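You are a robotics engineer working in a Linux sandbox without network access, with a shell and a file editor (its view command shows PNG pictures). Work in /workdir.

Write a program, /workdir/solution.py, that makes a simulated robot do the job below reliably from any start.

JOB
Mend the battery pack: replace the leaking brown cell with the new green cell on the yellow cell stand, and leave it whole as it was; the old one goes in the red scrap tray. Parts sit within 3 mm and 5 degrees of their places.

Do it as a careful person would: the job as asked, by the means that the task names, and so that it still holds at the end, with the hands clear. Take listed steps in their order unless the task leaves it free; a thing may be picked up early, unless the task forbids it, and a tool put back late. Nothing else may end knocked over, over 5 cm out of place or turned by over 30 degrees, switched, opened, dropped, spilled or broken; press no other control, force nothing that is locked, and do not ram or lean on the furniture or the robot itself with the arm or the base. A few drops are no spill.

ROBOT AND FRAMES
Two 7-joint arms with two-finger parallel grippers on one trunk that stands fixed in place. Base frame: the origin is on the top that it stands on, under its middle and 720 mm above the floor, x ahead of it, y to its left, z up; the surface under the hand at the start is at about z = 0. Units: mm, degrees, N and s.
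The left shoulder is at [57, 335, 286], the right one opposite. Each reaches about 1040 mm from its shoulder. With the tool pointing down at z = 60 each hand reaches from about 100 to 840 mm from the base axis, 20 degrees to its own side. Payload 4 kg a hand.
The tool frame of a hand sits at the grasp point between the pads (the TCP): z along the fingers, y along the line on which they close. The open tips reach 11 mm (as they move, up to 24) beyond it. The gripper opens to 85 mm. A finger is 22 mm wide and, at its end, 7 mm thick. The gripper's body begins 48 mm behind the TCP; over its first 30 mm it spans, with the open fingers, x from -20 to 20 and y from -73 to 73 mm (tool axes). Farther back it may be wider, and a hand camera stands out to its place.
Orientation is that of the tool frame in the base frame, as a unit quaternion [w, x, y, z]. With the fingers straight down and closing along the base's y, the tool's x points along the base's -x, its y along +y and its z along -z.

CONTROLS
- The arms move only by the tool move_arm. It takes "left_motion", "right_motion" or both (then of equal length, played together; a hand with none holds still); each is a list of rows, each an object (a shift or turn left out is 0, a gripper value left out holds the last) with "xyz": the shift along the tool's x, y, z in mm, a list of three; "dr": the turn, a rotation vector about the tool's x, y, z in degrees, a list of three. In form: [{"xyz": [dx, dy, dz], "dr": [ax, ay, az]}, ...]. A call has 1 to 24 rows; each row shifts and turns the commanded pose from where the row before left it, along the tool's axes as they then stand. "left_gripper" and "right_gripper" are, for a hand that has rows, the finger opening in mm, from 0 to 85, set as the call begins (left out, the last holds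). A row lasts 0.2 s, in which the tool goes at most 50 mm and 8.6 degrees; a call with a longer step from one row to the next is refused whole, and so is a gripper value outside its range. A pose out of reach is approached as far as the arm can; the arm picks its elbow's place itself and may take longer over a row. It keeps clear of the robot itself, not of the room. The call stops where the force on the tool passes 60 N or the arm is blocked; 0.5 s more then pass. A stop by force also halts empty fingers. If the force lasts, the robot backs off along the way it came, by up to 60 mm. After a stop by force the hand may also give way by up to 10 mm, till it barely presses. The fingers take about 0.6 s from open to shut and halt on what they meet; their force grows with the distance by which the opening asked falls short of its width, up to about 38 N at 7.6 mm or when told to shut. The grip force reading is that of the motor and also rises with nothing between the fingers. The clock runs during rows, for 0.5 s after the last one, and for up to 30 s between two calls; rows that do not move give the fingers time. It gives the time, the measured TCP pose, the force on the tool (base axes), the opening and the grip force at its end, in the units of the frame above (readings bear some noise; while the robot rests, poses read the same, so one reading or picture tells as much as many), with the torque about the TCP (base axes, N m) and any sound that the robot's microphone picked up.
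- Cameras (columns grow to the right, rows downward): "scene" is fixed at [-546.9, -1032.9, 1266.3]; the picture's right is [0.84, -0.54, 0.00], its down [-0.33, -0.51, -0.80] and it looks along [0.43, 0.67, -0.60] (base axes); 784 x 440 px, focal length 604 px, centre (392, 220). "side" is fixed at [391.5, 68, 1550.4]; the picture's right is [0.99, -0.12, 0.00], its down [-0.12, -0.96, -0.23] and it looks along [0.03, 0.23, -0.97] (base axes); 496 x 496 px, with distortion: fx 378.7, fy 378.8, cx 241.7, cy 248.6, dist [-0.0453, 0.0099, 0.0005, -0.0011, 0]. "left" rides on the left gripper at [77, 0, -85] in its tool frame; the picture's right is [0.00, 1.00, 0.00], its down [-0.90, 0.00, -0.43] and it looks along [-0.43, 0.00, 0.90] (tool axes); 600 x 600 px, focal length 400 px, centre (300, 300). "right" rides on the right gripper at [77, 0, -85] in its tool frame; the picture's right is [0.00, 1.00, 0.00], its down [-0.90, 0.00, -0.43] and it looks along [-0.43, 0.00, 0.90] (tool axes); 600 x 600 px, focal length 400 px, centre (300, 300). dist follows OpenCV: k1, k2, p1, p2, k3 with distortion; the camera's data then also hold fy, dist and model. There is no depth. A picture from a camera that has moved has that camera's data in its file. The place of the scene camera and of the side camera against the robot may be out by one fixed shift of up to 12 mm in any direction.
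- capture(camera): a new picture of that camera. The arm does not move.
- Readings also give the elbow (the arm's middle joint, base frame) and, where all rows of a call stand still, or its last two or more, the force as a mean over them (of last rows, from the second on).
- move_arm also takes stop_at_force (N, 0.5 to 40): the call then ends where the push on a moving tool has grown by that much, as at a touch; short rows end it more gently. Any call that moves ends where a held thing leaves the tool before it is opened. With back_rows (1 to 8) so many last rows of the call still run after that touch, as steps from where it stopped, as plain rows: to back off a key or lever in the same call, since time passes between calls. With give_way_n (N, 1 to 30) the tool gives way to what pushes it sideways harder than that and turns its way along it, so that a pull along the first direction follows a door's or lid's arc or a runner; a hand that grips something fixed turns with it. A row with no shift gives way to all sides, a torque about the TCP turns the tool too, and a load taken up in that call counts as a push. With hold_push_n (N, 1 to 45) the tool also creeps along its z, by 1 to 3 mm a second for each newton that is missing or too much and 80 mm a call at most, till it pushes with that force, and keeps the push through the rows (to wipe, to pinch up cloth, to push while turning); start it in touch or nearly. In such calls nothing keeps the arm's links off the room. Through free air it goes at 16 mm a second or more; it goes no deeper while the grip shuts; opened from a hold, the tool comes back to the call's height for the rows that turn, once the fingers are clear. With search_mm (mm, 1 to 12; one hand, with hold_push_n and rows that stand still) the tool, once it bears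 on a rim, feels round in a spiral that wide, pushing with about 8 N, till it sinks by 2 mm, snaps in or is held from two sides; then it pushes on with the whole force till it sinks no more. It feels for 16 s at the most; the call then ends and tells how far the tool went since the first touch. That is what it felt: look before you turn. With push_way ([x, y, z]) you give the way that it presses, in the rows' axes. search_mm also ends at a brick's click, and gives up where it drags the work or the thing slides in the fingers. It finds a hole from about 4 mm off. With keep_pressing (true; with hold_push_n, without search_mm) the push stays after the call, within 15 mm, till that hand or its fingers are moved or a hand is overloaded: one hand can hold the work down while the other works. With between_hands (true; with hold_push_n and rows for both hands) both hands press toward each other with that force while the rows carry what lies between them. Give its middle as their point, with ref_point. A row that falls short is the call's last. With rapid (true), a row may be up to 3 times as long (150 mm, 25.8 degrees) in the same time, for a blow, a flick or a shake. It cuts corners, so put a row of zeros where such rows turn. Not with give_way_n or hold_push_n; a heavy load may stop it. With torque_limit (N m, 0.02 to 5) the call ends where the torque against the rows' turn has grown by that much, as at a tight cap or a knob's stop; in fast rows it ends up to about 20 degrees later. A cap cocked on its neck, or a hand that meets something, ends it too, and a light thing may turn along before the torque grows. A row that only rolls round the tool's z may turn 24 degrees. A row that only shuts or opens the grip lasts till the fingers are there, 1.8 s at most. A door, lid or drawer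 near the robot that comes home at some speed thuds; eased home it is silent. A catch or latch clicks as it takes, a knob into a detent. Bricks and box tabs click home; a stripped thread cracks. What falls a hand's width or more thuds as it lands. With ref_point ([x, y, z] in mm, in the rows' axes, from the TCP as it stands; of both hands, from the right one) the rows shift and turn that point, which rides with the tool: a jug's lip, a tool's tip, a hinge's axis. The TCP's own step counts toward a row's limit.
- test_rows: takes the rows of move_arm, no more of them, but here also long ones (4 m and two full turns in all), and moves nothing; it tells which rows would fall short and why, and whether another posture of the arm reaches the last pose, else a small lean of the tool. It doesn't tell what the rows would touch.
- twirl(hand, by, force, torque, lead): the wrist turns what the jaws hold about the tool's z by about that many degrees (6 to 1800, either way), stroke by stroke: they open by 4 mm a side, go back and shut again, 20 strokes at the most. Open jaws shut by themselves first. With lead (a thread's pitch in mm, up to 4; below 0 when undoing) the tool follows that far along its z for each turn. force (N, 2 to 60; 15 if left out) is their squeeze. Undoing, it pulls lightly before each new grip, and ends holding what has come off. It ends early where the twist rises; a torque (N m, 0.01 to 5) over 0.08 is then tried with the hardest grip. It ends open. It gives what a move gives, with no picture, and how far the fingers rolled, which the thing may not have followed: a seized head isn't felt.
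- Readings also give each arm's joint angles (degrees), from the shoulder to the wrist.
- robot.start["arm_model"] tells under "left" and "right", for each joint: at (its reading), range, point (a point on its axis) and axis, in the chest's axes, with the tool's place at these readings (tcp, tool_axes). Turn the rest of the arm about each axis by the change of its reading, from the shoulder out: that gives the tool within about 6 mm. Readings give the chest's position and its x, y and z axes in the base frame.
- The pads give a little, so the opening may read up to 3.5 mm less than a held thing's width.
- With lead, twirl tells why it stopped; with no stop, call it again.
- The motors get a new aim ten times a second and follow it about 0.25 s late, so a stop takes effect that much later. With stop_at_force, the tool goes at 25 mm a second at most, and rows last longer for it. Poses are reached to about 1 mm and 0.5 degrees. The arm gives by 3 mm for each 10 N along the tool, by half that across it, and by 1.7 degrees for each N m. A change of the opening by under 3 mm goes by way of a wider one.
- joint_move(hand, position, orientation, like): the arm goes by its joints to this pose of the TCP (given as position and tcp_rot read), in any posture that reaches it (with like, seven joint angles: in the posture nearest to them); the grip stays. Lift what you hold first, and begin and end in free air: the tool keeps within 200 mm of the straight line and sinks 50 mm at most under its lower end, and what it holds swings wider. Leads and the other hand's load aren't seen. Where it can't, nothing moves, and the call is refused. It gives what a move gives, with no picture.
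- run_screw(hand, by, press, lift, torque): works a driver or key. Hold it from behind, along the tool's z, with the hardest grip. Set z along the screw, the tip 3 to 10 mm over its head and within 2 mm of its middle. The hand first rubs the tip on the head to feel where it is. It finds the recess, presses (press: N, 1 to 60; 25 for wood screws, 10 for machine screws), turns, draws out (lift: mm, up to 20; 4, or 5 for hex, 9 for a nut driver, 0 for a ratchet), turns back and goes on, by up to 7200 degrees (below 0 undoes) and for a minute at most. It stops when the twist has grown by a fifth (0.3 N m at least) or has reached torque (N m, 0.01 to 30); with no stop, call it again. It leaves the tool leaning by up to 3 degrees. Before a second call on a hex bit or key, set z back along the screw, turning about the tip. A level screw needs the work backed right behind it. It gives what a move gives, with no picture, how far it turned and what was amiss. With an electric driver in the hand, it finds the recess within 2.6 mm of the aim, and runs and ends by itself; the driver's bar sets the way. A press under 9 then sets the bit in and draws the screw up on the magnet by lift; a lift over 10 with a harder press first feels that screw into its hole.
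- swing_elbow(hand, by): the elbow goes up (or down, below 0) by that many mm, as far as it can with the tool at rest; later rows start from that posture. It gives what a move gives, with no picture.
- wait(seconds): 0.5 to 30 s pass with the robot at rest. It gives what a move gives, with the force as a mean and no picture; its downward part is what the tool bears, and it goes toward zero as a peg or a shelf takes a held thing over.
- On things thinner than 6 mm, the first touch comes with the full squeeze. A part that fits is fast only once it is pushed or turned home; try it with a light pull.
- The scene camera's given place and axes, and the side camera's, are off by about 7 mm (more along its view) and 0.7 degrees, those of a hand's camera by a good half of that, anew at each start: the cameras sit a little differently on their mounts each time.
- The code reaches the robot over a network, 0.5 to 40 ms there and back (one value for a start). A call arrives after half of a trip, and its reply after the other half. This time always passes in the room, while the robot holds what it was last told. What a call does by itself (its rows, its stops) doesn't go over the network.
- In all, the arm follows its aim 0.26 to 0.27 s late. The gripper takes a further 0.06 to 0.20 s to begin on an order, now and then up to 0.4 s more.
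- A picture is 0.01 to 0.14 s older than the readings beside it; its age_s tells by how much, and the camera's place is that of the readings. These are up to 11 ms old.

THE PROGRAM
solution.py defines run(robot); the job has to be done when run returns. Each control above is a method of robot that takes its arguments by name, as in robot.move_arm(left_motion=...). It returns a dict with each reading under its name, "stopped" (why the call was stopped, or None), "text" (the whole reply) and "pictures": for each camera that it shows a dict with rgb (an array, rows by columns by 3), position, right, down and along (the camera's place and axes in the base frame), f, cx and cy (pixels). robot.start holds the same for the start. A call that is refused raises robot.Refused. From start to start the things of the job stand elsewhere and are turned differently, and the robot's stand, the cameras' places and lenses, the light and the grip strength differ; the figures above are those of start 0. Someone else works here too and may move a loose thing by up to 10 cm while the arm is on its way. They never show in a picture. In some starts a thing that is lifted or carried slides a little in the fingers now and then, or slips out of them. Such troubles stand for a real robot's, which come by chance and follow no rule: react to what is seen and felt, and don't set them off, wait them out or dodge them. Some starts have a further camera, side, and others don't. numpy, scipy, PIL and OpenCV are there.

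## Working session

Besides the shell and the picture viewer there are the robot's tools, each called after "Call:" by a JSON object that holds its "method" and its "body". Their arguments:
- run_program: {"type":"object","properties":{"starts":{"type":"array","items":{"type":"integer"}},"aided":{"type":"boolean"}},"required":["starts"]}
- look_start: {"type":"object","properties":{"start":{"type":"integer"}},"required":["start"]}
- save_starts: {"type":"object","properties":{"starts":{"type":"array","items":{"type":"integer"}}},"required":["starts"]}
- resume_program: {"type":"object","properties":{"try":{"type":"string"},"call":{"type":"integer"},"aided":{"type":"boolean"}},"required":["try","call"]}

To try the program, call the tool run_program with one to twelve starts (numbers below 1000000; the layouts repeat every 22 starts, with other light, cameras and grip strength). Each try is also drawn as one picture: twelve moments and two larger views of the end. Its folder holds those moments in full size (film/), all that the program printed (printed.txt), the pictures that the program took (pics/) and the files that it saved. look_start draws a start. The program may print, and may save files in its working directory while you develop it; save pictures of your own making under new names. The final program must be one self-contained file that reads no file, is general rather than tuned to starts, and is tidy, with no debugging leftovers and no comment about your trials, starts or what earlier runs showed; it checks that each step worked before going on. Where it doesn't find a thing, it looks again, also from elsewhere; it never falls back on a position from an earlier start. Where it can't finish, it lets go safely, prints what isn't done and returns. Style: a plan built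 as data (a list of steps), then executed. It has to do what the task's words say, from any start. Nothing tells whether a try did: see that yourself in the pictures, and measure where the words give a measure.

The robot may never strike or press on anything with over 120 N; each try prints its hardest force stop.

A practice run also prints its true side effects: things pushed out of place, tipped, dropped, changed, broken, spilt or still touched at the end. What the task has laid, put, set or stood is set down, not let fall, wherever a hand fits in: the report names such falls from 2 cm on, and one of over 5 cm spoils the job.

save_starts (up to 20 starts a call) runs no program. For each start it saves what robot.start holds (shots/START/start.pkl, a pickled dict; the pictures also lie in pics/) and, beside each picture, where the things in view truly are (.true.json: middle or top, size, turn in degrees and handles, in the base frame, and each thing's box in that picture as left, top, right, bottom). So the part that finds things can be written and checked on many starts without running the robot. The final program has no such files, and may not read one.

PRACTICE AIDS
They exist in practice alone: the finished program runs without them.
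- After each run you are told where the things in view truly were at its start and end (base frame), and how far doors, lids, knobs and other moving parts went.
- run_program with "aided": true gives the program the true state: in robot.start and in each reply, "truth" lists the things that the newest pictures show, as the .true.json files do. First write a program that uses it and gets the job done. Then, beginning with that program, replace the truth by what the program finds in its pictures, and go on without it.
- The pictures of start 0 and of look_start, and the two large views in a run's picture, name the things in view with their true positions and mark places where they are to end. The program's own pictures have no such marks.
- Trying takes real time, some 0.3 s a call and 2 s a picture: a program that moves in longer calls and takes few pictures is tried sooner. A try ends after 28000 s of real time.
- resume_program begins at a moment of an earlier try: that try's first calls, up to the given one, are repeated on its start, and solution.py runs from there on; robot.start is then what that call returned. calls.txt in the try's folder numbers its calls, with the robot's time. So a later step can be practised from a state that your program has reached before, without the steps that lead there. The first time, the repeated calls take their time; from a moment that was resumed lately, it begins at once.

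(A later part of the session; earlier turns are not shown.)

```bash
cd /workdir; cat src/p0_head.py src/p1_geo.py src/p2_things.py
```

```text
"""Mend the battery pack: swap the leaking brown cell for the new green one.

One hand holds the pack down by its nose while the other pulls the cover off. The right hand does the
rest, guided by its camera: board off, old cell into the tray, new cell in, board on, cover on.

Lengths are in mm, angles in degrees, forces in N. A pose is a 4 x 4 matrix in the base frame.
"""
import contextlib
import functools
import itertools
from dataclasses import dataclass

import cv2
import numpy as np
from scipy.sparse.csgraph import dijkstra
from scipy.spatial.transform import Rotation

inv = np.linalg.inv
norm = np.linalg.norm


class Trouble(Exception):
    """A step did not go as expected."""


class NoWay(Trouble):
    """An arm is hemmed in."""


class NoGrasp(Trouble):
    """The fingers cannot get at a thing."""


# ---------------------------------------------------------------- poses

def shift(x=0.0, y=0.0, z=0.0):
    pose = np.eye(4)
    pose[:3, 3] = x, y, z
    return pose


def turn(x=0.0, y=0.0, z=0.0):
    """The pose that turns by this rotation vector."""
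    pose = np.eye(4)
    pose[:3, :3] = Rotation.from_rotvec([x, y, z], degrees=True).as_matrix()
    return pose


def flat(x, y, yaw, z=0.0):
    return shift(x, y, z) @ turn(z=yaw)


def step_of(values):
    return shift(*values[:3]) @ turn(*values[3:])


def pose_from(origin, axes):
    """The pose with this origin and these x, y and z axes, which may be a little out of square."""
    pose = shift(*origin)
    pose[:3, :3] = Rotation.from_matrix(np.transpose(axes)).as_matrix()
    return pose


def frame_at(origin, y, up=(0, 0, 1)):
    """The pose with this origin and this y axis whose z is nearest to up."""
    axes = np.array([np.cross(y, up), y, np.cross(np.cross(y, up), y)])
    pose = shift(*origin)
    pose[:3, :3] = axes.T / norm(axes, axis=1)
    return pose


def turn_of(pose):
    return Rotation.from_matrix(pose[..., :3, :3]).as_rotvec(degrees=True)


def yaw_of(pose):
    return np.degrees(np.arctan2(pose[1, 0], pose[0, 0]))


def place(pose, points):
    """Points of a body (m x 3) at one pose or at many."""
    return np.asarray(points, float) @ np.swapaxes(pose[..., :3, :3], -1, -2) + pose[..., None, :3, 3]


def apart(a, b):
    """Distance and angle between two poses."""
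    return norm(a[:3, 3] - b[:3, 3]), norm(turn_of(inv(a) @ b))


def wrap(angle):
    return (angle + 180.0) % 360.0 - 180.0


FINGERS_DOWN = turn(y=180)


# ---------------------------------------------------------------- the arms

def tip_reach(gap):
    """How far the finger tips reach beyond the TCP at this opening."""
    return np.interp(gap, [0, 20, 42, 60, 85], [24.2, 24.0, 22.0, 19.0, 11.0])


def hand_spheres(gap):
    """Spheres (x, y, z, radius) that cover the hand and the wrist, in the tool frame."""
    tip, half = tip_reach(gap), gap / 2
    knuckles = np.linspace((half + 23, tip - 51), (np.interp(gap, [0, 42], [53, 59]), -63 - 0.28 * gap), 3)
    spheres = []
    for side, edge in itertools.product((-1, 1), (-1, 1)):
        spheres += [(6 * edge, side * (half + 4), tip - back, 5.5) for back in (5, 16, 27)]
        spheres += [(4 * edge, side * (half + 11), tip - 40, 12), (5 * edge, side * (half + 17), tip - 60, 15)]
        spheres += [(5 * edge, side * y, z, 12) for y, z in knuckles]
    for side in (-1, 1):
        spheres += [(0, side * (half / 2 + 24), -72, 21), (82, side * 9, -96, 20), (60, side * 28, -151, 24)]
        spheres += [(-40, side * 7, -back, 19) for back in (91, 111)]
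    spheres += [(0, 0, -68, 21), (55, 0, -118, 20)] + [(0, 0, -back, 43) for back in range(105, 300, 35)]
    return np.array(spheres, float)


def spin(axis, angles):
    """Rotation matrices about one axis."""
    cross = np.cross(np.eye(3), axis)
    angles = np.radians(angles)[:, None, None]
    return np.eye(3) + np.sin(angles) * cross + (1 - np.cos(angles)) * (cross @ cross)


class Arm:
    """Kinematics of one arm, from the robot's own model. Works on many postures at once."""

    def __init__(self, start, hand):
        model = start['arm_model'][hand]
        chest = pose_from(start['chest position'], start['chest axes'])
        self.limits = np.array(model['range'])
        self.points = place(chest, model['point'])
        self.axes = np.array(model['axis']) @ chest[:3, :3].T
        self.axes /= norm(self.axes, axis=1, keepdims=True)
        self.tool = chest @ pose_from(model['tcp'], model['tool_axes'])
        tool, points, axes = self.forward(-np.array([model['at']]))
        self.tool, self.points, self.axes = tool[0], points[0], axes[0]
        self.signs = np.sign(self.axes.sum(1))
        self.shoulder = np.r_[self.points[0, :2], self.points[1, 2]]
        self.column = rod(self.shoulder * (1, 1, 0), self.shoulder, 55)

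    def forward(self, q):
        """Tool poses, and a point and the axis of each joint."""
        frame = np.tile(np.eye(4), (len(q), 1, 1))
        joint = frame.copy()
        points, axes = [], []
        for point, axis, angles in zip(self.points, self.axes, np.transpose(q)):
            points.append(frame[:, :3, :3] @ point + frame[:, :3, 3])
            axes.append(frame[:, :3, :3] @ axis)
            joint[:, :3, :3] = spin(axis, angles)
            joint[:, :3, 3] = point - joint[:, :3, :3] @ point
            frame = frame @ joint
        return frame @ self.tool, np.stack(points, 1), np.stack(axes, 1)

    def follow(self, q, poses, rounds=6):
        """The postures nearest to q that reach the poses, and whether they do."""
        q = np.array(q, float)
        for _ in range(rounds):
            tool, points, axes = self.forward(q)
            miss = np.hstack([(poses - tool)[:, :3, 3] / 300, np.radians(turn_of(poses @ inv(tool)))])
            rates = np.concatenate([np.cross(axes, tool[:, None, :3, 3] - points) / 300, axes], 2)
            square = rates.transpose(0, 2, 1) @ rates + 1e-4 * np.eye(6)
            q += np.degrees(rates @ np.linalg.solve(square, miss[..., None]))[..., 0].clip(-20, 20)
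        return q, norm(miss, axis=1) < 0.005

    def postures(self, poses, swing):
        """Elbow-up postures for the poses, the elbow swung aside by so many degrees."""
        upper, fore, hand = np.diff([*self.points[1::2, 2], self.tool[2, 3]])
        reach = poses[:, :3, 3] - hand * poses[:, :3, 2] - self.shoulder
        span = norm(reach, axis=1, keepdims=True).clip(upper - fore + 1, upper + fore - 1)
        line = reach / norm(reach, axis=1, keepdims=True)
        aside = np.cross([0, 0, 1], line)
        aside /= norm(aside, axis=1, keepdims=True) + 1e-9
        swing = np.radians(np.reshape(swing, (-1, 1)))
        out = np.cos(swing) * np.cross(line, aside) + np.sin(swing) * aside
        along = (upper ** 2 - fore ** 2 + span ** 2) / (2 * span)
        elbow = along * line + np.sqrt(upper ** 2 - along ** 2) * out
        hinge = np.cross(out, line)
        upper_arm = np.stack([np.cross(hinge, elbow / upper), hinge, elbow / upper], 2)
        bend = np.degrees(np.arccos((span[:, 0] ** 2 - upper ** 2 - fore ** 2) / (2 * upper * fore)))
        forearm = upper_arm @ spin(np.array([0, 1, 0]), bend)
        wrist = forearm.transpose(0, 2, 1) @ poses[:, :3, :3] @ self.tool[:3, :3].T
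        q = np.c_[self.ball_joint(upper_arm, 2), bend, self.ball_joint(wrist, 0)] * self.signs
        q, reached = self.follow(q, poses, 4)
        return wrap(q), reached

    @staticmethod
    def ball_joint(turns, least):
        """Angles about z, y and z that make these turns, the one numbered least within 90."""
        first = np.arctan2(turns[:, 1, 2], turns[:, 0, 2])
        last = np.arctan2(turns[:, 2, 1], -turns[:, 2, 0])
        angles = np.degrees(np.c_[first, np.arccos(turns[:, 2, 2].clip(-1, 1)), last])
        other = wrap(angles * [1, -1, 1] + [180, 0, 180])
        return np.where(np.abs(angles[:, [least]]) > 90, other, angles)

    def room(self, q):
        """Degrees left to the nearest joint limit; the elbow counts threefold."""
        left = np.minimum(q - self.limits[:, 0], self.limits[:, 1] - q)
        return (left * [1, 1, 1, 3, 1, 1, 1]).min(-1)

    def spheres(self, q, gap):
        """Centres and radii of spheres over the upper arm (8), the forearm (7) and the hand."""
        tool, points, _ = self.forward(q)
        shoulder, elbow, wrist = points[:, 1:2], points[:, 3:4], points[:, 5:6]
        upper = shoulder + (elbow - shoulder) * np.linspace(0, 1, 8)[:, None]
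        fore = elbow + (wrist - elbow) * np.linspace(0, 1, 8)[1:, None]
        hand = hand_spheres(gap)
        radii = np.r_[58, [52] * 6, 58, [48] * 6, 52, hand[:, 3]]
        return np.concatenate([upper, fore, place(tool, hand[:, :3])], 1), radii


# ---------------------------------------------------------------- obstacles

def box(pose, low, high):
    """Distance function of a box."""
    low, high, back = np.array(low, float), np.array(high, float), inv(pose)

    def distance(points):
        over = np.abs(points @ back[:3, :3].T + back[:3, 3] - (low + high) / 2) - (high - low) / 2
        return norm(over.clip(0), axis=-1) + over.max(-1).clip(None, 0)
    return distance


def rod(a, b, radius):
    """Distance function of a rod with round ends."""
    a, line = np.array(a, float), np.subtract(b, a)

    def distance(points):
        share = ((points - a) @ line / (line @ line)).clip(0, 1)
        return norm(points - a - share[..., None] * line, axis=-1) - radius
    return distance


def balls(centres, radii):
    """Distance function of a set of spheres."""
    def distance(points):
        square = (points ** 2).sum(-1)[..., None] - 2 * points @ centres.T + (centres ** 2).sum(-1)
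        return (np.sqrt(square.clip(0)) - radii).min(-1)
    return distance


TRUNK = [rod((0, 0, 0), (0, 0, 55), 54), box(np.eye(4), (-112, -25, 90), (72, 25, 110)),
         rod((-25, 0, 110), (-150, 0, 700), 25), rod((-150, 0, 720), (-130, 0, 800), 65)]


# ---------------------------------------------------------------- the things

def lattice(low, high, spacing=1e3):
    """Points that fill a box; by default just its corners."""
    lines = [np.linspace(a, b, int(np.ceil((b - a) / spacing)) + 1) for a, b in zip(low, high)]
    return np.array(list(itertools.product(*lines)))


def rounded(low, high, radius):
    """Points on the corners of a box with round edges."""
    ways = lattice((-2, -2, -2), (2, 2, 2), 1)
    ways = ways[np.abs(ways).max(1) == 2]
    middle, half = np.add(low, high) / 2, np.subtract(high, low) / 2
    return middle + np.sign(ways + 1e-6) * (half - radius) + radius * ways / norm(ways, axis=1, keepdims=True)


def drum(radius, *heights, x=0.0):
    """Points on the rims of an upright cylinder."""
    angles = np.radians(np.arange(0, 360, 12))
    return np.array([(x + radius * np.cos(a), radius * np.sin(a), z) for z in heights for a in angles])


def turned(pose, step, span=360):
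    return [turn(z=yaw) @ pose for yaw in np.arange(0, span, step)]


@dataclass(eq=False)
class Thing:
    """A thing on the bench. Its frame lies in the middle of its underside, x along it (of a cell, z)."""
    name: str
    colours: tuple              # it is found by the first; the others may be taken for other things
    patches: list               # convex pieces as (colour, points), later ones over earlier ones
    blocks: list                # boxes (low, high) to keep clear of
    rests: list                 # the ways in which it can lie on the table, one for each outline
    least: int = 40             # so many points of its outline have to be seen
    width: float = 0.0          # of a part that is handled: between the fingers
    mark: np.ndarray = None     # points of its top that have another colour than its underside
    grips: list = ()            # to take it once fallen: (cost, point, line of closing, width, depth of the tips)
    seat: np.ndarray = None     # its pose in the pack
    fitted: bool = False        # whether it is there
    pose: np.ndarray = None     # None while it is fitted, held or lost
    last_pose: np.ndarray = None
    view: object = None         # the picture in which it was last found

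    @property
    def is_cell(self):
        return 'cell' in self.name

    @property
    def looks(self):
        """Its patches; for a cell also those that it shows when glare whitens the rim of its top."""
        return [self.patches] + [self.patches[:-1] + [('white', drum(8.7, 65.2))]] * self.is_cell

    @property
    def flip(self):
        """Turns it upside down where it is."""
        return shift(z=self.points()[:, 2].max()) @ turn(x=180)

    @property
    def ends(self):
        return [(0, 0, 0), (0, 0, CELL_LENGTH)] if self.is_cell else [(-60, 0, 0), (60, 0, 0)]

    def points(self, spacing=1e3):
        return np.vstack([lattice(low, high, spacing) for low, high in self.blocks])

    def bottom(self, pose):
        return place(pose, self.points())[:, 2].min()

    def middle(self, pose):
        return place(pose, self.points()).mean(0)

    def nearest_rest(self, pose):
        """The way of lying that is most like the pose, and by how many degrees the pose is tilted against it."""
        alike = [abs(pose[2, :3]) @ abs(rest[2, :3]) for rest in self.rests]
        return self.rests[np.argmax(alike)], np.degrees(np.arccos(min(max(alike), 1)))

    def is_perched(self, pose):
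        """Whether the pose is clearly higher or more tilted than one on the table."""
        rest, tilt = self.nearest_rest(pose)
        return self.bottom(pose) > -5 and (self.middle(pose)[2] - self.middle(rest)[2] > 5 or tilt > 11.5)

    def laid(self, pose):
        """A part on the table along x: a cell on its side, another part with the same side up as at this pose."""
        if self.is_cell:
            return LYING
        pose = turn(z=-yaw_of(pose)) @ turn(*turn_of(pose))
        return shift(z=-self.bottom(pose)) @ pose

    def offset(self, pose, other):
        """How far the ends of the thing are apart between the two poses."""
        return norm(place(pose, self.ends) - place(other, self.ends), axis=1).max()

    def likeness(self, pose):
        """How well the pose agrees with the last one in which way is up and, less so, in heading."""
        if self.last_pose is None:
            return pose[2, 2]
        return (self.last_pose[:3, :3] * pose[:3, :3]).sum(0) @ (0 if self.is_cell else 0.5, 0, 1)

    def odds(self, pose):
        """How likely the pose is in itself: things seldom lie tilted, and seldom turn."""
        return (1 + 0.25 * self.likeness(pose)) * (0.8 if self.nearest_rest(pose)[1] > 2 else 1)

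    def twins(self, pose):
        """The poses that give a part the same outline: either way up, each with the heading most like the last."""
        if not self.width:
            return [pose]
        ways_up = [UPRIGHT] + [self.flip] * (self.name != 'board')
        return [max((pose @ way @ turn(z=yaw) for yaw in (0, 180)), key=self.likeness) for way in ways_up]

    def solids(self):
        return [box(self.pose, *block) for block in self.blocks]


UPRIGHT = np.eye(4)
CELL_LENGTH = 65.0
LYING = shift(z=9) @ turn(y=90) @ shift(z=-CELL_LENGTH / 2)
WELLS = [shift(23.0 * number, 0, 4) for number in range(-2, 3)]
NOSE_TOP = shift(96, 0, 25)
TRAY_FLOOR = 3.0
LEAFLET_LEAN = 28.8

CASE_PATCHES = [('dark', rounded((-73, -29, 0), (73, 29, 6), 2)), ('dark', lattice((-73, -20.7, 0), (73, 20.7, 30))),
                ('dark', rounded((66, -18, 0), (108, 18, 25), 4)),
                *[('red', lattice((x - 1.15, -13, 25.5), (x + 1.15, 13, 25.5))) for x in (84, 90, 96)],
                (None, lattice((-66, -9, 30), (66, 9, 70)))]
CASE_BLOCKS = [((-73, -29, 0), (73, 29, 6)), ((-73, -21, 0), (73, 21, 36)), ((73, -18, 0), (108, 18, 26)),
               ((-66, -9, 0), (66, 9, 78))]


TRUNK_PIECES = [drum(58, 0, 90), lattice((-116, -33, 88), (80, 33, 114), 30),
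                np.vstack([drum(30, height, x=-0.212 * height) for height in range(110, 700, 20)])]


def make_cover():
    shell = np.maximum(rounded((-73.1, -20.8, -9), (73.1, 20.8, 60), 1), (-99, -99, 0))
    rails = [rounded((-45, y - 2.1, 59.5), (45, y + 2.1, 64), 0.5) for y in (-12, 12)]
    rests = [UPRIGHT, shift(z=20.8) @ turn(x=90), shift(z=73.1) @ turn(y=90)]
    grips = [(0, (x, 0, 15), (0, 1, 0), 42, 14) for x in (-52, 52)]
    grips += [(0, (x, 0, 30), (0, 0, 1), 60, 2) for x in (-63, 63)]
    return Thing('cover', ('purple', 'dark'), [('purple', shell), *[('not purple', rail) for rail in rails]],
                 [((-73, -21, 0), (73, 21, 64))], [pose for rest in rests for pose in turned(rest, 10, 180)],
                 60, 42, lattice((-40, -12, 63), (40, 12, 63), 24), grips, shift(z=30), True)


def make_board():
    patches = [('blue', lattice((-56.7, -12, 0), (56.7, 12, 1.5))), ('blue', drum(6.3, 0, 1.8, x=-63)),
               ('blue', drum(6.3, 0, 1.8, x=63)), (None, lattice((-13, -8, 2), (13, 8, 14)))]
    upside_down, on_edge = shift(z=14) @ turn(x=180), shift(z=12) @ turn(x=108)
    rests = turned(UPRIGHT, 10, 180) + turned(upside_down, 10, 180) + turned(on_edge, 10)
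    grips = [grip for x in (-44, 44) for grip in ((0, (x, 0, 1), (0, 1, 0), 24, 10), (5, (x, 0, 1), (0, 0, 1), 2, 3))]
    return Thing('board', ('blue',), patches, [((-69, -12, 0), (69, 12, 2)), ((-13, -8, 0), (13, 8, 14))], rests,
                 35, 16, lattice((-10, -5, 14), (10, 5, 14), 3), grips, shift(z=69), True)


def make_cell(name, colour, fitted):
    patches = [(colour, np.vstack([drum(9, 0.8, 64.4), drum(8.2, 0, 65)])), (None, drum(13, 65)),
               ('white', drum(7.5, 65.4))]
    grips = [(0, (0, 0, 42), spun[:3, 1], 18, 7) for spun in turned(UPRIGHT, 30, 180)]
    grips.append((40, (0, 0, CELL_LENGTH / 2), (0, 0, 1), CELL_LENGTH, 7))
    return Thing(name, (colour,), patches, [((-9, -9, 0), (9, 9, CELL_LENGTH))], [UPRIGHT] + turned(LYING, 15, 180),
                 14, 18, drum(4, CELL_LENGTH), grips, fitted=fitted)


def make_things():
    tray = np.vstack([drum(5.5, 0, 24) + corner for corner in lattice((-49.5, -34.5, 0), (49.5, 34.5, 0))])
    tray_walls = [((-55, y - 2.5, 0), (55, y + 2.5, 24)) for y in (-37.5, 37.5)]
    tray_walls += [((x - 2.5, -40, 0), (x + 2.5, 40, 24)) for x in (-52.5, 52.5)]
    sheet = lattice((0, -211, 0), (0, 211, 303))
    foot = place(turn(y=-LEAFLET_LEAN), lattice((0, -211, 0), (191, 211, 0)))
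    things = [
        Thing('leaflet', ('paper', 'purple', 'green', 'blue', 'red', 'dark'), [('paper', foot), ('paper', sheet)],
              [((-8, -218, 0), (depth, 218, 310)) for depth in (4, 175)],
              turned(turn(z=-40) @ turn(y=LEAFLET_LEAN), 10, 81)),
        Thing('pack', (), [], [], turned(UPRIGHT, 10), 90),
        Thing('tray', ('red',), [('red', tray)],
              tray_walls + [((-55, -40, 0), (55, 40, TRAY_FLOOR))], turned(UPRIGHT, 10, 180)),
        Thing('stand', ('yellow',), [('yellow', rounded((-28, -28, 0), (28, 28, 4), 2))],
              [((-28, -28, 0), (28, 28, 5)), ((-13, -13, 0), (13, 13, 20))], turned(UPRIGHT, 10, 90)),
        make_cover(), make_board(), make_cell('old cell', 'brown', True), make_cell('new cell', 'green', False)]
    return {thing.name: thing for thing in things}


def dress(pack, cover, board):
    """Gives the pack the look and the bulk that it has with the parts now fitted."""
    pack.colours = ('purple', 'red') if cover.fitted else ('dark', 'green', 'brown', 'red')
    pack.patches, pack.blocks = list(CASE_PATCHES), list(CASE_BLOCKS)
    top = cover if cover.fitted else board
    if top.fitted:
        pack.patches += [(colour, place(top.seat, points)) for colour, points in top.patches]
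        pack.blocks += [place(top.seat, block) for block in top.blocks]
```

```bash
cd /workdir; cat src/p3_vision.py; cat dev/dbg.py dev/rdrop.py dev/w.py dev/ed.py dev/looks.py
```

```text
# ---------------------------------------------------------------- seeing

HUES = {  # hue, its spread, least saturation
    'purple': (10, 36, 0.18), 'red': (-35, 13, 0.35), 'brown': (-60, 14, 0.4),
    'yellow': (-86, 12, 0.55), 'green': (-172, 35, 0.35), 'blue': (117, 25, 0.45)}
TABLE_TINT = (0.035, -0.19)
BRIDGES = {'blue': 50}      # the handle of the board parts its blue in two


def colour_maps(rgb):
    """For each colour, how surely each pixel has it (0 to 1). The table sets the white balance."""
    red, green, blue = np.log(cv2.GaussianBlur(rgb, (0, 0), 0.8) + 6).transpose(2, 0, 1)
    warm, cold, light = red - green, blue - (red + green) / 2, (red + green + blue) / 3
    pale = (np.abs(warm) < 0.25) & (cold > -0.6) & (light > np.percentile(light, 50))
    table = pale & (np.abs(cold - np.percentile(cold[pale], 20)) < 0.06)
    warm = warm - np.median(warm[table]) + TABLE_TINT[0]
    cold = cold - np.median(cold[table]) + TABLE_TINT[1]
    light = light - np.median(light[table])
    strength, hue = np.hypot(warm, cold), np.degrees(np.arctan2(cold, warm))
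    margins = {name: np.minimum(strength - least, np.radians(spread - np.abs(wrap(hue - middle))) * strength * 2)
               for name, (middle, spread, least) in HUES.items()}
    off_tint = np.abs(warm - TABLE_TINT[0])
    margins['table'] = np.minimum.reduce([0.12 - off_tint, -0.1 - cold, cold + 0.45, light + 0.9]) * 3
    margins['paper'] = np.minimum((0.1 - strength) * 3, light + 0.8)
    margins['dark'] = np.minimum.reduce([cold - 0.13 * light - 0.02, (-0.3 - light) / 2, 0.35 - strength])
    margins['white'] = np.minimum(0.25 - strength, light + 1.1)
    margins.update({'not purple': -margins['purple'], 'not blue': -margins['blue'], 'not green': warm + 0.2})
    maps = {name: (0.5 + margin * 5).clip(0, 1).astype(np.float32) for name, margin in margins.items()}
    for change, size in ((cv2.MORPH_OPEN, 3), (cv2.MORPH_CLOSE, 15)):   # fringes of red go, the crust is filled in
        disc = cv2.getStructuringElement(cv2.MORPH_ELLIPSE, (size, size))
        maps['brown'] = cv2.morphologyEx(maps['brown'], change, disc)
    return maps


def mount_of(picture, tool):
    """The pose of a hand camera in the tool frame, as its picture gives it."""
    return inv(tool) @ pose_from(picture['position'], [picture['right'], picture['down'], picture['along']])


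def finger_points(gap):
    """Convex pieces of the gripper as its camera sees it, in the tool frame."""
    tip, half = tip_reach(gap), gap / 2
    pieces = [lattice((-20, -70, -56), (18, 70, -53), 15)]
    for side in (-1, 1):
        pieces.append(lattice((-12, half, tip - 40), (12, half + 9, tip + 1)) * (1, side, 1))
        links = [lattice((-14, half + 1, tip - 55), (14, half + 18, tip - 38)),
                 lattice((-18, half / 2 + 10, -56), (18, half / 2 + 50, -52))]
        pieces.append(np.vstack(links) * (1, side, 1))
    return pieces


class Camera:
    """A hand camera at one pose of the tool."""

    def __init__(self, picture, tool, mount, gap):
        self.tool, self.pose = tool, tool @ mount
        self.size = np.array(picture['rgb'].shape[:2])
        self.focal, self.centre = picture['f'], np.array([picture['cx'], picture['cy']]) - 0.5
        self.free = ~self.paint([place(tool, piece) for piece in finger_points(gap)])

    def hide(self, thing, pose):
        boxes = [lattice(np.subtract(low, 1), np.add(high, 1)) for low, high in thing.blocks]
        self.free &= ~self.paint([place(pose, corners) for corners in boxes])

    def project(self, points, camera=None):
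        seen = place(inv(self.pose if camera is None else camera), points)
        return self.centre + self.focal * seen[..., :2] / seen[..., 2:].clip(5)

    def ground(self, pixel, height):
        """The point at that height which the pixel shows."""
        ray = self.pose[:3, :3] @ np.r_[(pixel - self.centre) / self.focal, 1]
        return self.pose[:3, 3] + ray * (height - self.pose[2, 3]) / min(ray[2], -0.1)

    def paint(self, pieces, shrink=1):
        """The pixels that these convex pieces cover."""
        mask = np.zeros(self.size // shrink, np.uint8)
        for points in pieces:
            points = points[(points - self.pose[:3, 3]) @ self.pose[:3, 2] > 8]
            if len(points) > 2:
                cv2.fillConvexPoly(mask, cv2.convexHull((self.project(points) / shrink).round().astype(np.int32)), 1)
        return mask > 0

    @staticmethod
    def read(image, pixels):
        """Values of an image at rows of pixels; zero outside it."""
        return cv2.remap(image.astype(np.float32, copy=False), pixels.astype(np.float32), None, cv2.INTER_LINEAR)


class View(Camera):
    """One picture of a hand camera."""

    def __init__(self, picture, tool, mount, gap, calibrated=True):
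        super().__init__(picture, tool, mount, gap)
        self.calibrated = calibrated
        self.rgb = picture['rgb'].astype(np.float32)
        self.maps = colour_maps(self.rgb)

    def share_of(self, colour, points):
        """How much of that colour the picture has at these points."""
        return self.read(self.maps[colour], self.project(points)[None]).mean()

    def outline(self, points):
        """Points along the outline of a convex piece, with the outward way at each in the picture."""
        pixels = self.project(points).astype(np.float32)
        order = cv2.convexHull(pixels, returnPoints=False)[:, 0]
        order = np.r_[order, order[0]]
        sides = np.diff(pixels[order], axis=0)
        lengths = norm(sides, axis=1) + 1e-6
        ends = np.r_[0, np.cumsum(lengths)]
        marks = np.arange(1, ends[-1], max(3, ends[-1] / 240))
        side = np.searchsorted(ends, marks) - 1
        share = ((marks - ends[side]) / lengths[side])[:, None]
        outward = (sides[:, ::-1] * (1, -1) / lengths[:, None])[side]
        return points[order[side]] * (1 - share) + points[order[side + 1]] * share, outward

    def edges(self, patches, pose, reach):
        """Where the picture shows the outlines of the patches, within so many pixels of where they should be.

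        Gives rows of: the point on the thing, the outward way, the pixel found and its weight (0 if none).
        """
        def hidden(colour, points):
            """Whether this is a flat marking that faces away."""
            sight = (inv(pose) @ self.pose)[:3, 3] - points.mean(0)
            return colour != patches[0][0] and np.ptp(points[:, 2]) < 5 and sight[2] < 0.2 * norm(sight)

        patches = [patch for patch in patches if not hidden(*patch)]
        found = [np.zeros((0, 8))]
        pieces = [place(pose, points) for _, points in patches]
        steps = np.arange(-reach - 3, reach + 3.1, 0.5)
        for number, (colour, _) in enumerate(patches):
            if colour is None:
                continue
            over = [piece for other, piece in enumerate(pieces)
                    if other != number and (other > number or patches[other][0] == colour)]
            points, outward = self.outline(pieces[number])
            if not len(points):
                continue
            pixels = self.project(points)
            beside = pixels[:, None] + outward[:, None] * np.array([-3, 0, 3])[:, None]
            shown = (self.read(self.free, beside).min(1) > 0.9) & (self.read(self.paint(over), beside)[:, 2] < 0.1)
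            lines = pixels[:, None] + outward[:, None] * steps[:, None]
            aside = outward[:, None, ::-1] * (1, -1)
            inside, shades = (np.mean([self.read(image, lines + aside * k) for k in (-1, 0, 1)], 0)
                              for image in (self.maps[colour], self.rgb))
            drop = (inside[:, :-8] - inside[:, 8:])[:, 2:-2] * (self.read(self.free, lines)[:, 8:-4] > 0.9)
            slope = norm(shades[:, 2:] - shades[:, :-2], axis=2)
            best = (drop * slope[:, 5:-5] ** 0.5 / (1 + (steps[6:-6] / reach) ** 2)).argmax(1)
            rows, window = np.arange(len(best))[:, None], best[:, None] + np.arange(-3, 4)
            peak = slope[rows, window + 5]
            peak = (peak - peak.max(1, keepdims=True) / 2).clip(0) + 1e-6
            offset = (peak * steps[window + 6]).sum(1) / peak.sum(1)
            weight = (drop[rows[:, 0], best] > 0.4) * (peak.max(1) / 6).clip(0.2, 1)
            found.append(np.c_[place(inv(pose), points), outward, pixels + outward * offset[:, None], weight][shown])
        return np.vstack(found)

    def blobs(self, colour, usable, shrink):
        """The largest patches of that colour, each filled out to its hull, in a picture shrunk so many times."""
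        mask = (cv2.medianBlur(self.maps[colour], 3) > 0.5)[::shrink, ::shrink] & usable
        bridge = int(BRIDGES.get(colour, 24) * self.focal / self.pose[2, 3] / shrink)
        labels = cv2.connectedComponents(cv2.dilate(mask.astype(np.uint8), np.ones((bridge, bridge))))[1] * mask
        sizes = np.bincount(labels[mask], minlength=1)
        for label in np.argsort(-sizes)[:4]:
            if sizes[label] * shrink ** 2 >= 40:
                hull = cv2.convexHull(np.argwhere(labels == label)[:, ::-1].astype(np.int32))
                yield (cv2.fillConvexPoly(np.zeros(mask.shape, np.uint8), hull, 1) > 0) & usable

    def guesses(self, thing, usable, perched=False):
        """Rough poses at which the thing covers a blob of its colour, on the table or else perched on something."""
        pieces = [points for colour, points in thing.patches if colour == thing.colours[0]]
        middle, size = np.vstack(pieces).mean(0, keepdims=True), np.ptp(np.vstack(pieces), axis=0).max()
        shrink = int(np.clip(size * self.focal / self.pose[2, 3] / (90 if perched else 30), 1, 4))
        usable, eye = usable[::shrink, ::shrink], self.pose[:3, 3]

        def cover(pose):
            return self.paint([place(pose, points) for points in pieces], shrink) & usable

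        def overlap(pose, blob):
            covered = cover(pose)
            return np.count_nonzero(covered & blob) / np.count_nonzero(covered | blob)

        def spot(pixels, height):
            return self.ground(np.argwhere(pixels).mean(0)[::-1] * shrink, height)

        def laid_on(blob, pose):
            centre = place(pose, middle)[0]
            target = spot(blob, centre[2])
            pose = shift(*(target - centre)) @ pose
            for _ in range(2):
                if cover(pose).any():
                    pose = shift(*(target - spot(cover(pose), centre[2]))) @ pose
            nearer = np.clip(1 - np.sqrt(cover(pose).sum() / blob.sum()), 0, 0.5) * perched
            return shift(*(eye - target) * nearer) @ pose

        def polished(pose, blob):
            best = overlap(pose, blob)
            for scale in (8, 8, 4, 4, 2, 2, 1) * (1 + perched):
                centre = place(pose, middle)[0]
                moves = np.diag([size / 120] * 3 + [1.0] * 3)
                moves[2, :3] = (eye - centre) / 200
                moves = moves[range(6) if perched else [0, 1, 5]] * scale
                for move in [*moves, *-moves]:
                    tried = shift(*centre) @ step_of(move) @ shift(*-centre) @ pose
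                    best, pose = max((best, pose), (overlap(tried, blob), tried), key=lambda item: item[0])
            return best, pose

        found = []
        for blob in self.blobs(thing.colours[0], usable, shrink):
            laid = sorted((laid_on(blob, rest) for rest in thing.rests), key=lambda pose: -overlap(pose, blob))
            for best, pose in (polished(pose, blob) for pose in laid[:6 if perched else 4]):
                if best > 0.45:
                    found += [twin for twin in thing.twins(pose) if all(max(apart(twin, other)) > 3 for other in found)]
        return found


@dataclass
class Match:
    pose: np.ndarray
    mount: np.ndarray   # what the camera's pose has to be corrected by
    share: float        # of the outline in view that was found in its place
    count: int          # of the points so found

    @property
    def merit(self):
        return self.share * self.count


def fit(views, patches, pose, frame, slack, mount_slack=0.0, reaches=(16, 8, 4, 3)):
    """Moves the patches till their outlines lie on the edges in the pictures.

    slack tells how far they may shift along and turn about the axes of the frame, mount_slack the same of the camera.
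    """
    start, cameras = inv(frame) @ pose, [view.pose for view in views]

    def poses(values):
        return frame @ step_of(values[:6] * slack) @ start, step_of(values[6:] * mount_slack)

    def misses(values):
        pose, mount = poses(values)
        return np.concatenate([
            ((view.project(place(pose, rows[:, :3]), camera @ mount) - rows[:, 5:7]) * rows[:, 3:5]).sum(1)
            for view, camera, rows in zip(views, cameras, edges)])

    values, mount = np.zeros(12), np.eye(4)
    for reach in reaches:
        edges = [view.edges(patches, pose, reach) for view in views]
        weights = np.vstack(edges)[:, 7]
        for _ in range(4):
            miss = misses(values)
            rates = np.transpose([misses(values + 1e-3 * unit) - miss for unit in np.eye(12)]) * 1e3
            trust = weights / (1 + (miss * 5 / reach) ** 2)
            values -= np.linalg.solve(rates.T * trust @ rates + np.eye(12), rates.T * trust @ miss + values)
        pose, mount = poses(values)
        for view, camera in zip(views, cameras):
            view.pose = camera @ mount
    good = (weights > 0) & (np.abs(misses(values)) < 1.5)
    return Match(pose, mount, good.sum() / max(len(good), 1), good.sum())


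# ======== development only
import pickle, builtins, sys, traceback, resource
np.set_printoptions(precision=1, suppress=True, linewidth=200)
_LOG = open('log.txt', 'w')
def print(*a):
    builtins.print(*a, file=_LOG, flush=True)
    e = sys.exc_info()[1]
    if e is not None and not isinstance(e, Trouble) and type(e).__name__ != 'Refused': builtins.print('CRASH', traceback.format_exc(), file=_LOG, flush=True); builtins.print('CRASH', traceback.format_exc()[-600:])
    if not str(a[0]).startswith((' ', '==')): builtins.print(*a)
_N = {'pack': 'battery pack case', 'cover': 'pack cover', 'board': 'blue contact board', 'tray': 'red scrap tray',
      'stand': 'yellow cell stand', 'leaflet': 'leaflet', 'new cell': 'green cell', 'old cell': 'brown'}
_C = {'pack': (17.5, 0, 39), 'cover': (0, 0, 31), 'board': (0, 0, 7), 'tray': (0, 0, 3), 'stand': (0, 0, 10),
      'leaflet': (24, 0, 162.5), 'new cell': (0, 0, 32.5), 'old cell': (0, 0, 32.5)}
_S = dict(n=0, truth=None, t=0, calls=0)
def _ps(T): return np.r_[T[:3, 3], turn_of(T)]
def _err(thing, pose):
    c = place(pose, [_C[thing.name]])[0]; tilt = np.degrees(np.arccos(np.clip(pose[2, 2], -1, 1)))
    ts = [t for t in _S['truth'] or [] if _N[thing.name] in t['name'] and ('centre' in t or 'top' in t)]
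    if not ts: return f'{c} yaw {yaw_of(pose):.1f} tilt {tilt:.1f}'
    t = min(ts, key=lambda t: norm(np.array(t.get('centre', t.get('top'))) - c))
    return f"{c} err {c - t.get('centre', t.get('top'))} yaw {yaw_of(pose):.1f}/{t.get('yaw')} tilt {tilt:.1f}/{t.get('tilt')}"
class _Spy:
    def __init__(s, robot): s.robot = robot
    def __getattr__(s, k): return getattr(s.robot, k)
    def capture(s, camera):
        r = s.robot.capture(camera=camera); _S['truth'] = r.get('truth'); _S['n'] += 1; _S['calls'] += 1; job = _S['job']; h = getattr(job, camera)
        pickle.dump(dict(picture=r['pictures'][camera], tool=h.pose, mount=h.mount, gap=h.gap, truth=r.get('truth'), side=camera, load=h.load and h.load.name, hold=h.hold,
                         calibrated=h.calibrated, poses={k: t.pose for k, t in job.things.items()}, last={k: t.last_pose for k, t in job.things.items()},
                         fitted={k: t.fitted for k, t in job.things.items()}, seat=job.things['old cell'].seat, time=_S['t']), open(f"look_{_S['n']:02d}.pkl", 'wb'))
        return r
_look = Hand.look
def look(self):
    h0 = self.hold; view = _look(self)
    if self.load:
        v = View(dict(self.picture, rgb=view.rgb), self.pose, self.mount, self.gap); m = fit([v], self.load.patches, self.pose @ self.hold, self.pose, IN_FINGERS)
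        print(f"  #{_S['n']} held {self.load.name} {m.share:.2f} n{m.count} d", _ps(self.hold @ inv(h0)), _err(self.load, self.pose @ self.hold))
    return view
Hand.look = look
_search = Bench.search
def search(self, thing, view, least=0):
    m = _search(self, thing, view, least)
    print(f"  #{_S['n']} {thing.name}", f'{m.share:.2f} n{m.count} ' + _err(thing, m.pose) if m else 'NOT SEEN'); return m
Bench.search = search
_hop = Hand.hop
def hop(self, q):
    q0 = self.q; ok = _hop(self, q)
    if not ok: print('   REFUSED', q0, q, self.arm.forward(q[None])[0][0][:3, 3], np.min(self.clearance(np.linspace(q0, q, 10), self.gap, True), 1))
    return ok
Hand.hop = hop
_call = Hand.note
def call(self, reply):
    _S['calls'] += 1
    try: _call(self, reply)
    finally:
        L = self.reply; _S['t'] = L['time']
        extra = [l[:130] for l in L['text'].split('\n') if l.startswith(('heard', 'out of', 'warn')) or 'reach' in l]
        if L['stopped'] or extra:
            print(f"   t{L['time']:.0f} c{_S['calls']} {self.side} {self.pose[:3, 3]} F{self.force} gap {self.gap}", ('touch' if 'as was asked' in L['stopped'] else L['stopped'][:200]) if L['stopped'] else '', *extra)
Hand.note = call
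_grasp = Hand.grasp
def grasp(self, thing, *a):
    _grasp(self, thing, *a); print(f'   grasp {self.side} {thing.name} gap {self.gap} tcp {self.pose[:3, 3]} lean {np.degrees(np.arccos(min(1, -self.pose[2, 2]))):.0f} F{self.force}')
Hand.grasp = grasp
_lis = Job.lower_into_seat
def lis(self, thing, seat):
    print(f'   seat {(seat @ inv(self.right.hold))[:3, 3]}'); _lis(self, thing, seat)
Job.lower_into_seat = lis
_w = Hand.weight
def weight(self):
    w = _w(self); print('   weight', w); return w
Hand.weight = weight
_init = Bench.__init__
def init(self, robot): _S['job'] = self; _init(self, _Spy(robot))
Bench.__init__ = init
def _wrap(title, step):
    def f(job, *a):
        print(f"== {title} t{_S['t']:.0f} c{_S['calls']} mem{resource.getrusage(0).ru_maxrss // 1000}"); ms = [h.mount for h in (job.left, job.right)]; step(job, *a)
        for m, h in zip(ms, (job.left, job.right)):
            if h.mount is not m: print('  mount', h.side, _ps(inv(m) @ h.mount).round(2).tolist(), _err(job.pack, job.pack.pose))
    return f
PLAN = [(t, _wrap(t, s), *a) for t, s, *a in PLAN]

# random forced drops
import random
_D = dict(cfg=[], carries={}, hops=0)
_NAMES = ['cover', 'cover', 'cover', 'board', 'board', 'new cell', 'new cell', 'old cell']
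_init2 = Bench.__init__
def init2(self, robot):
    rnd = random.Random(str(robot.start['left_position'] + robot.start['right_position']))
    for name in sorted(set(rnd.sample(_NAMES, 2))):
        _D['cfg'].append((name, 1 if 'cell' in name else rnd.choice((1, 2)), rnd.choice((0, 1, 1, 1, 2, 2)), round(rnd.gauss(0, 12)), round(rnd.gauss(0, 10)), 0))
    print('  drops', _D['cfg']); _init2(self, robot)
Bench.__init__ = init2
def _maybe(hand):
    if not hand.load: return
    for c in _D['cfg']:
        name, nth, hop, rx, ry, dz = c
        if name == hand.load.name and nth == _D['carries'].get(name) and hop <= _D['hops']:
            _D['cfg'].remove(c); R = hand.robot.robot; s = hand.side
            if dz: R.move_arm(**{s + '_motion': [{'xyz': (hand.pose[2, :3] * dz / 6).tolist()}] * 6})
            n = int(np.hypot(rx, ry) / 6) + 1
            R.move_arm(**{s + '_motion': [{'dr': [rx / n, ry / n, 0]}] * n})
            R.move_arm(**{s + '_motion': [{'xyz': [0, 0, 0]}] * 5, s + '_gripper': 85})
            R.move_arm(**{s + '_motion': [{'dr': [-rx / n, -ry / n, 0]}] * n})
            if dz < 0: R.move_arm(**{s + '_motion': [{'xyz': (-hand.pose[2, :3] * dz / 6).tolist()}] * 6})
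            print('  DROPPED', c, (hand.pose @ hand.hold)[:3, 3])
            hand.note(R.move_arm(**{s + '_motion': [{'xyz': [0, 0, 0]}], s + '_gripper': 0}))
_lift2 = Hand.lift
def lift2(self, height):
    _D['carries'][self.load.name] = _D['carries'].get(self.load.name, 0) + 1; _D['hops'] = 0
    _lift2(self, height); _maybe(self)
Hand.lift = lift2
_hop2 = Hand.hop
def hop2(self, q):
    ok = _hop2(self, q)
    if self.load: _D['hops'] += 1; _maybe(self)
    return ok
Hand.hop = hop2
import os
os.environ['OMP_NUM_THREADS']='1'; os.environ['OPENBLAS_NUM_THREADS']='1'
import pickle,json,glob,sys,time
exec(''.join(open(f'/workdir/src/{f}').read() for f in sorted(os.listdir('/workdir/src')) if f.endswith('.py')))
from PIL import Image
from scipy.optimize import least_squares
np.set_printoptions(precision=1,suppress=True,linewidth=200)
_v=open('/workdir/dev/v.py').read(); exec(_v[_v.index('def overlay'):]); exec(_v[_v.index('NOM='):_v.index('def load')])
def look(run,n,mount=None):
    d=glob.glob(f'/workdir/runs/{run:03d}_*')[0]; p=pickle.load(open(f'{d}/look_{n:02d}.pkl','rb'))
    v=View(p['picture'],p['tool'],p['mount'] if mount is None else mount,p['gap']); v.d=p; return v
def lk(d,n,mount=None):
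    p=pickle.load(open(f'/workdir/runs/{d}/look_{n:02d}.pkl','rb'))
    v=View(p['picture'],p['tool'],p['mount'] if mount is None else mount,p['gap']); v.d=p; return v
class NoRobot:
    def __init__(s,i=0): s.start=pickle.load(open(f'/workdir/shots/{i}/start.pkl','rb'))
def state(v):
    j=Job(NoRobot()); d=v.d
    for k,t in list(j.things.items()):
        if k not in d['poses']: del j.things[k]; continue
        t.fitted=d['fitted'][k]; t.pose=d['poses'][k]; t.last_pose=d['last'][k]
    j.things['old cell'].seat=j.things['new cell'].seat=d['seat']; dress(j.pack,j.things['cover'],j.things['board']); return j
def raw(d,n,gap,mount=None):
    def pic(n):
        f=glob.glob(f'/workdir/runs/{d}/pics/{n:03d}_right.png')[0]; p=json.load(open(f[:-3]+'json')); p['rgb']=np.array(Image.open(f).convert('RGB')); return p
    st=NoRobot(0).start; nominal=Hand(NoRobot(0),'right',None).mount
    p=pic(n); tool=mount_of(p,np.eye(4))@inv(nominal)
    return View(p,tool,nominal if mount is None else nominal@mount,gap)
def sub(f,a,b):
    f='/workdir/'+f; s=open(f).read(); assert s.count(a)==1,(f,a,s.count(a)); open(f,'w').write(s.replace(a,b))
def between(f,a,b,new):
    f='/workdir/'+f; s=open(f).read(); assert s.count(a)==1,(f,a,s.count(a)); i=s.index(a); j=s.index(b,i) if b else len(s); open(f,'w').write(s[:i]+new+s[j:])
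P1,P2,P3,P4,P5='src/p1_geo.py','src/p2_things.py','src/p3_vision.py','src/p4_motion.py','src/p5_job.py'
# looks.py run n...  montage of look_NN.pkl
import sys,pickle,cv2
from PIL import Image
import numpy as np,glob
d=sys.argv[1]; ims=[]
for n in sys.argv[2:]:
    i=(pickle.load(open(f'/workdir/runs/{d}/look_{int(n):02d}.pkl','rb'))['picture']['rgb']*1.3).clip(0,255).astype(np.uint8).copy(); cv2.putText(i,n,(10,40),0,1.2,(255,255,0),2); ims.append(i)
while len(ims)%3: ims.append(ims[0]*0)
im=Image.fromarray(np.vstack([np.hstack(ims[i:i+3]) for i in range(0,len(ims),3)])); im.resize((im.width*5//6,im.height*5//6)).save('/workdir/dev/m.png')
```

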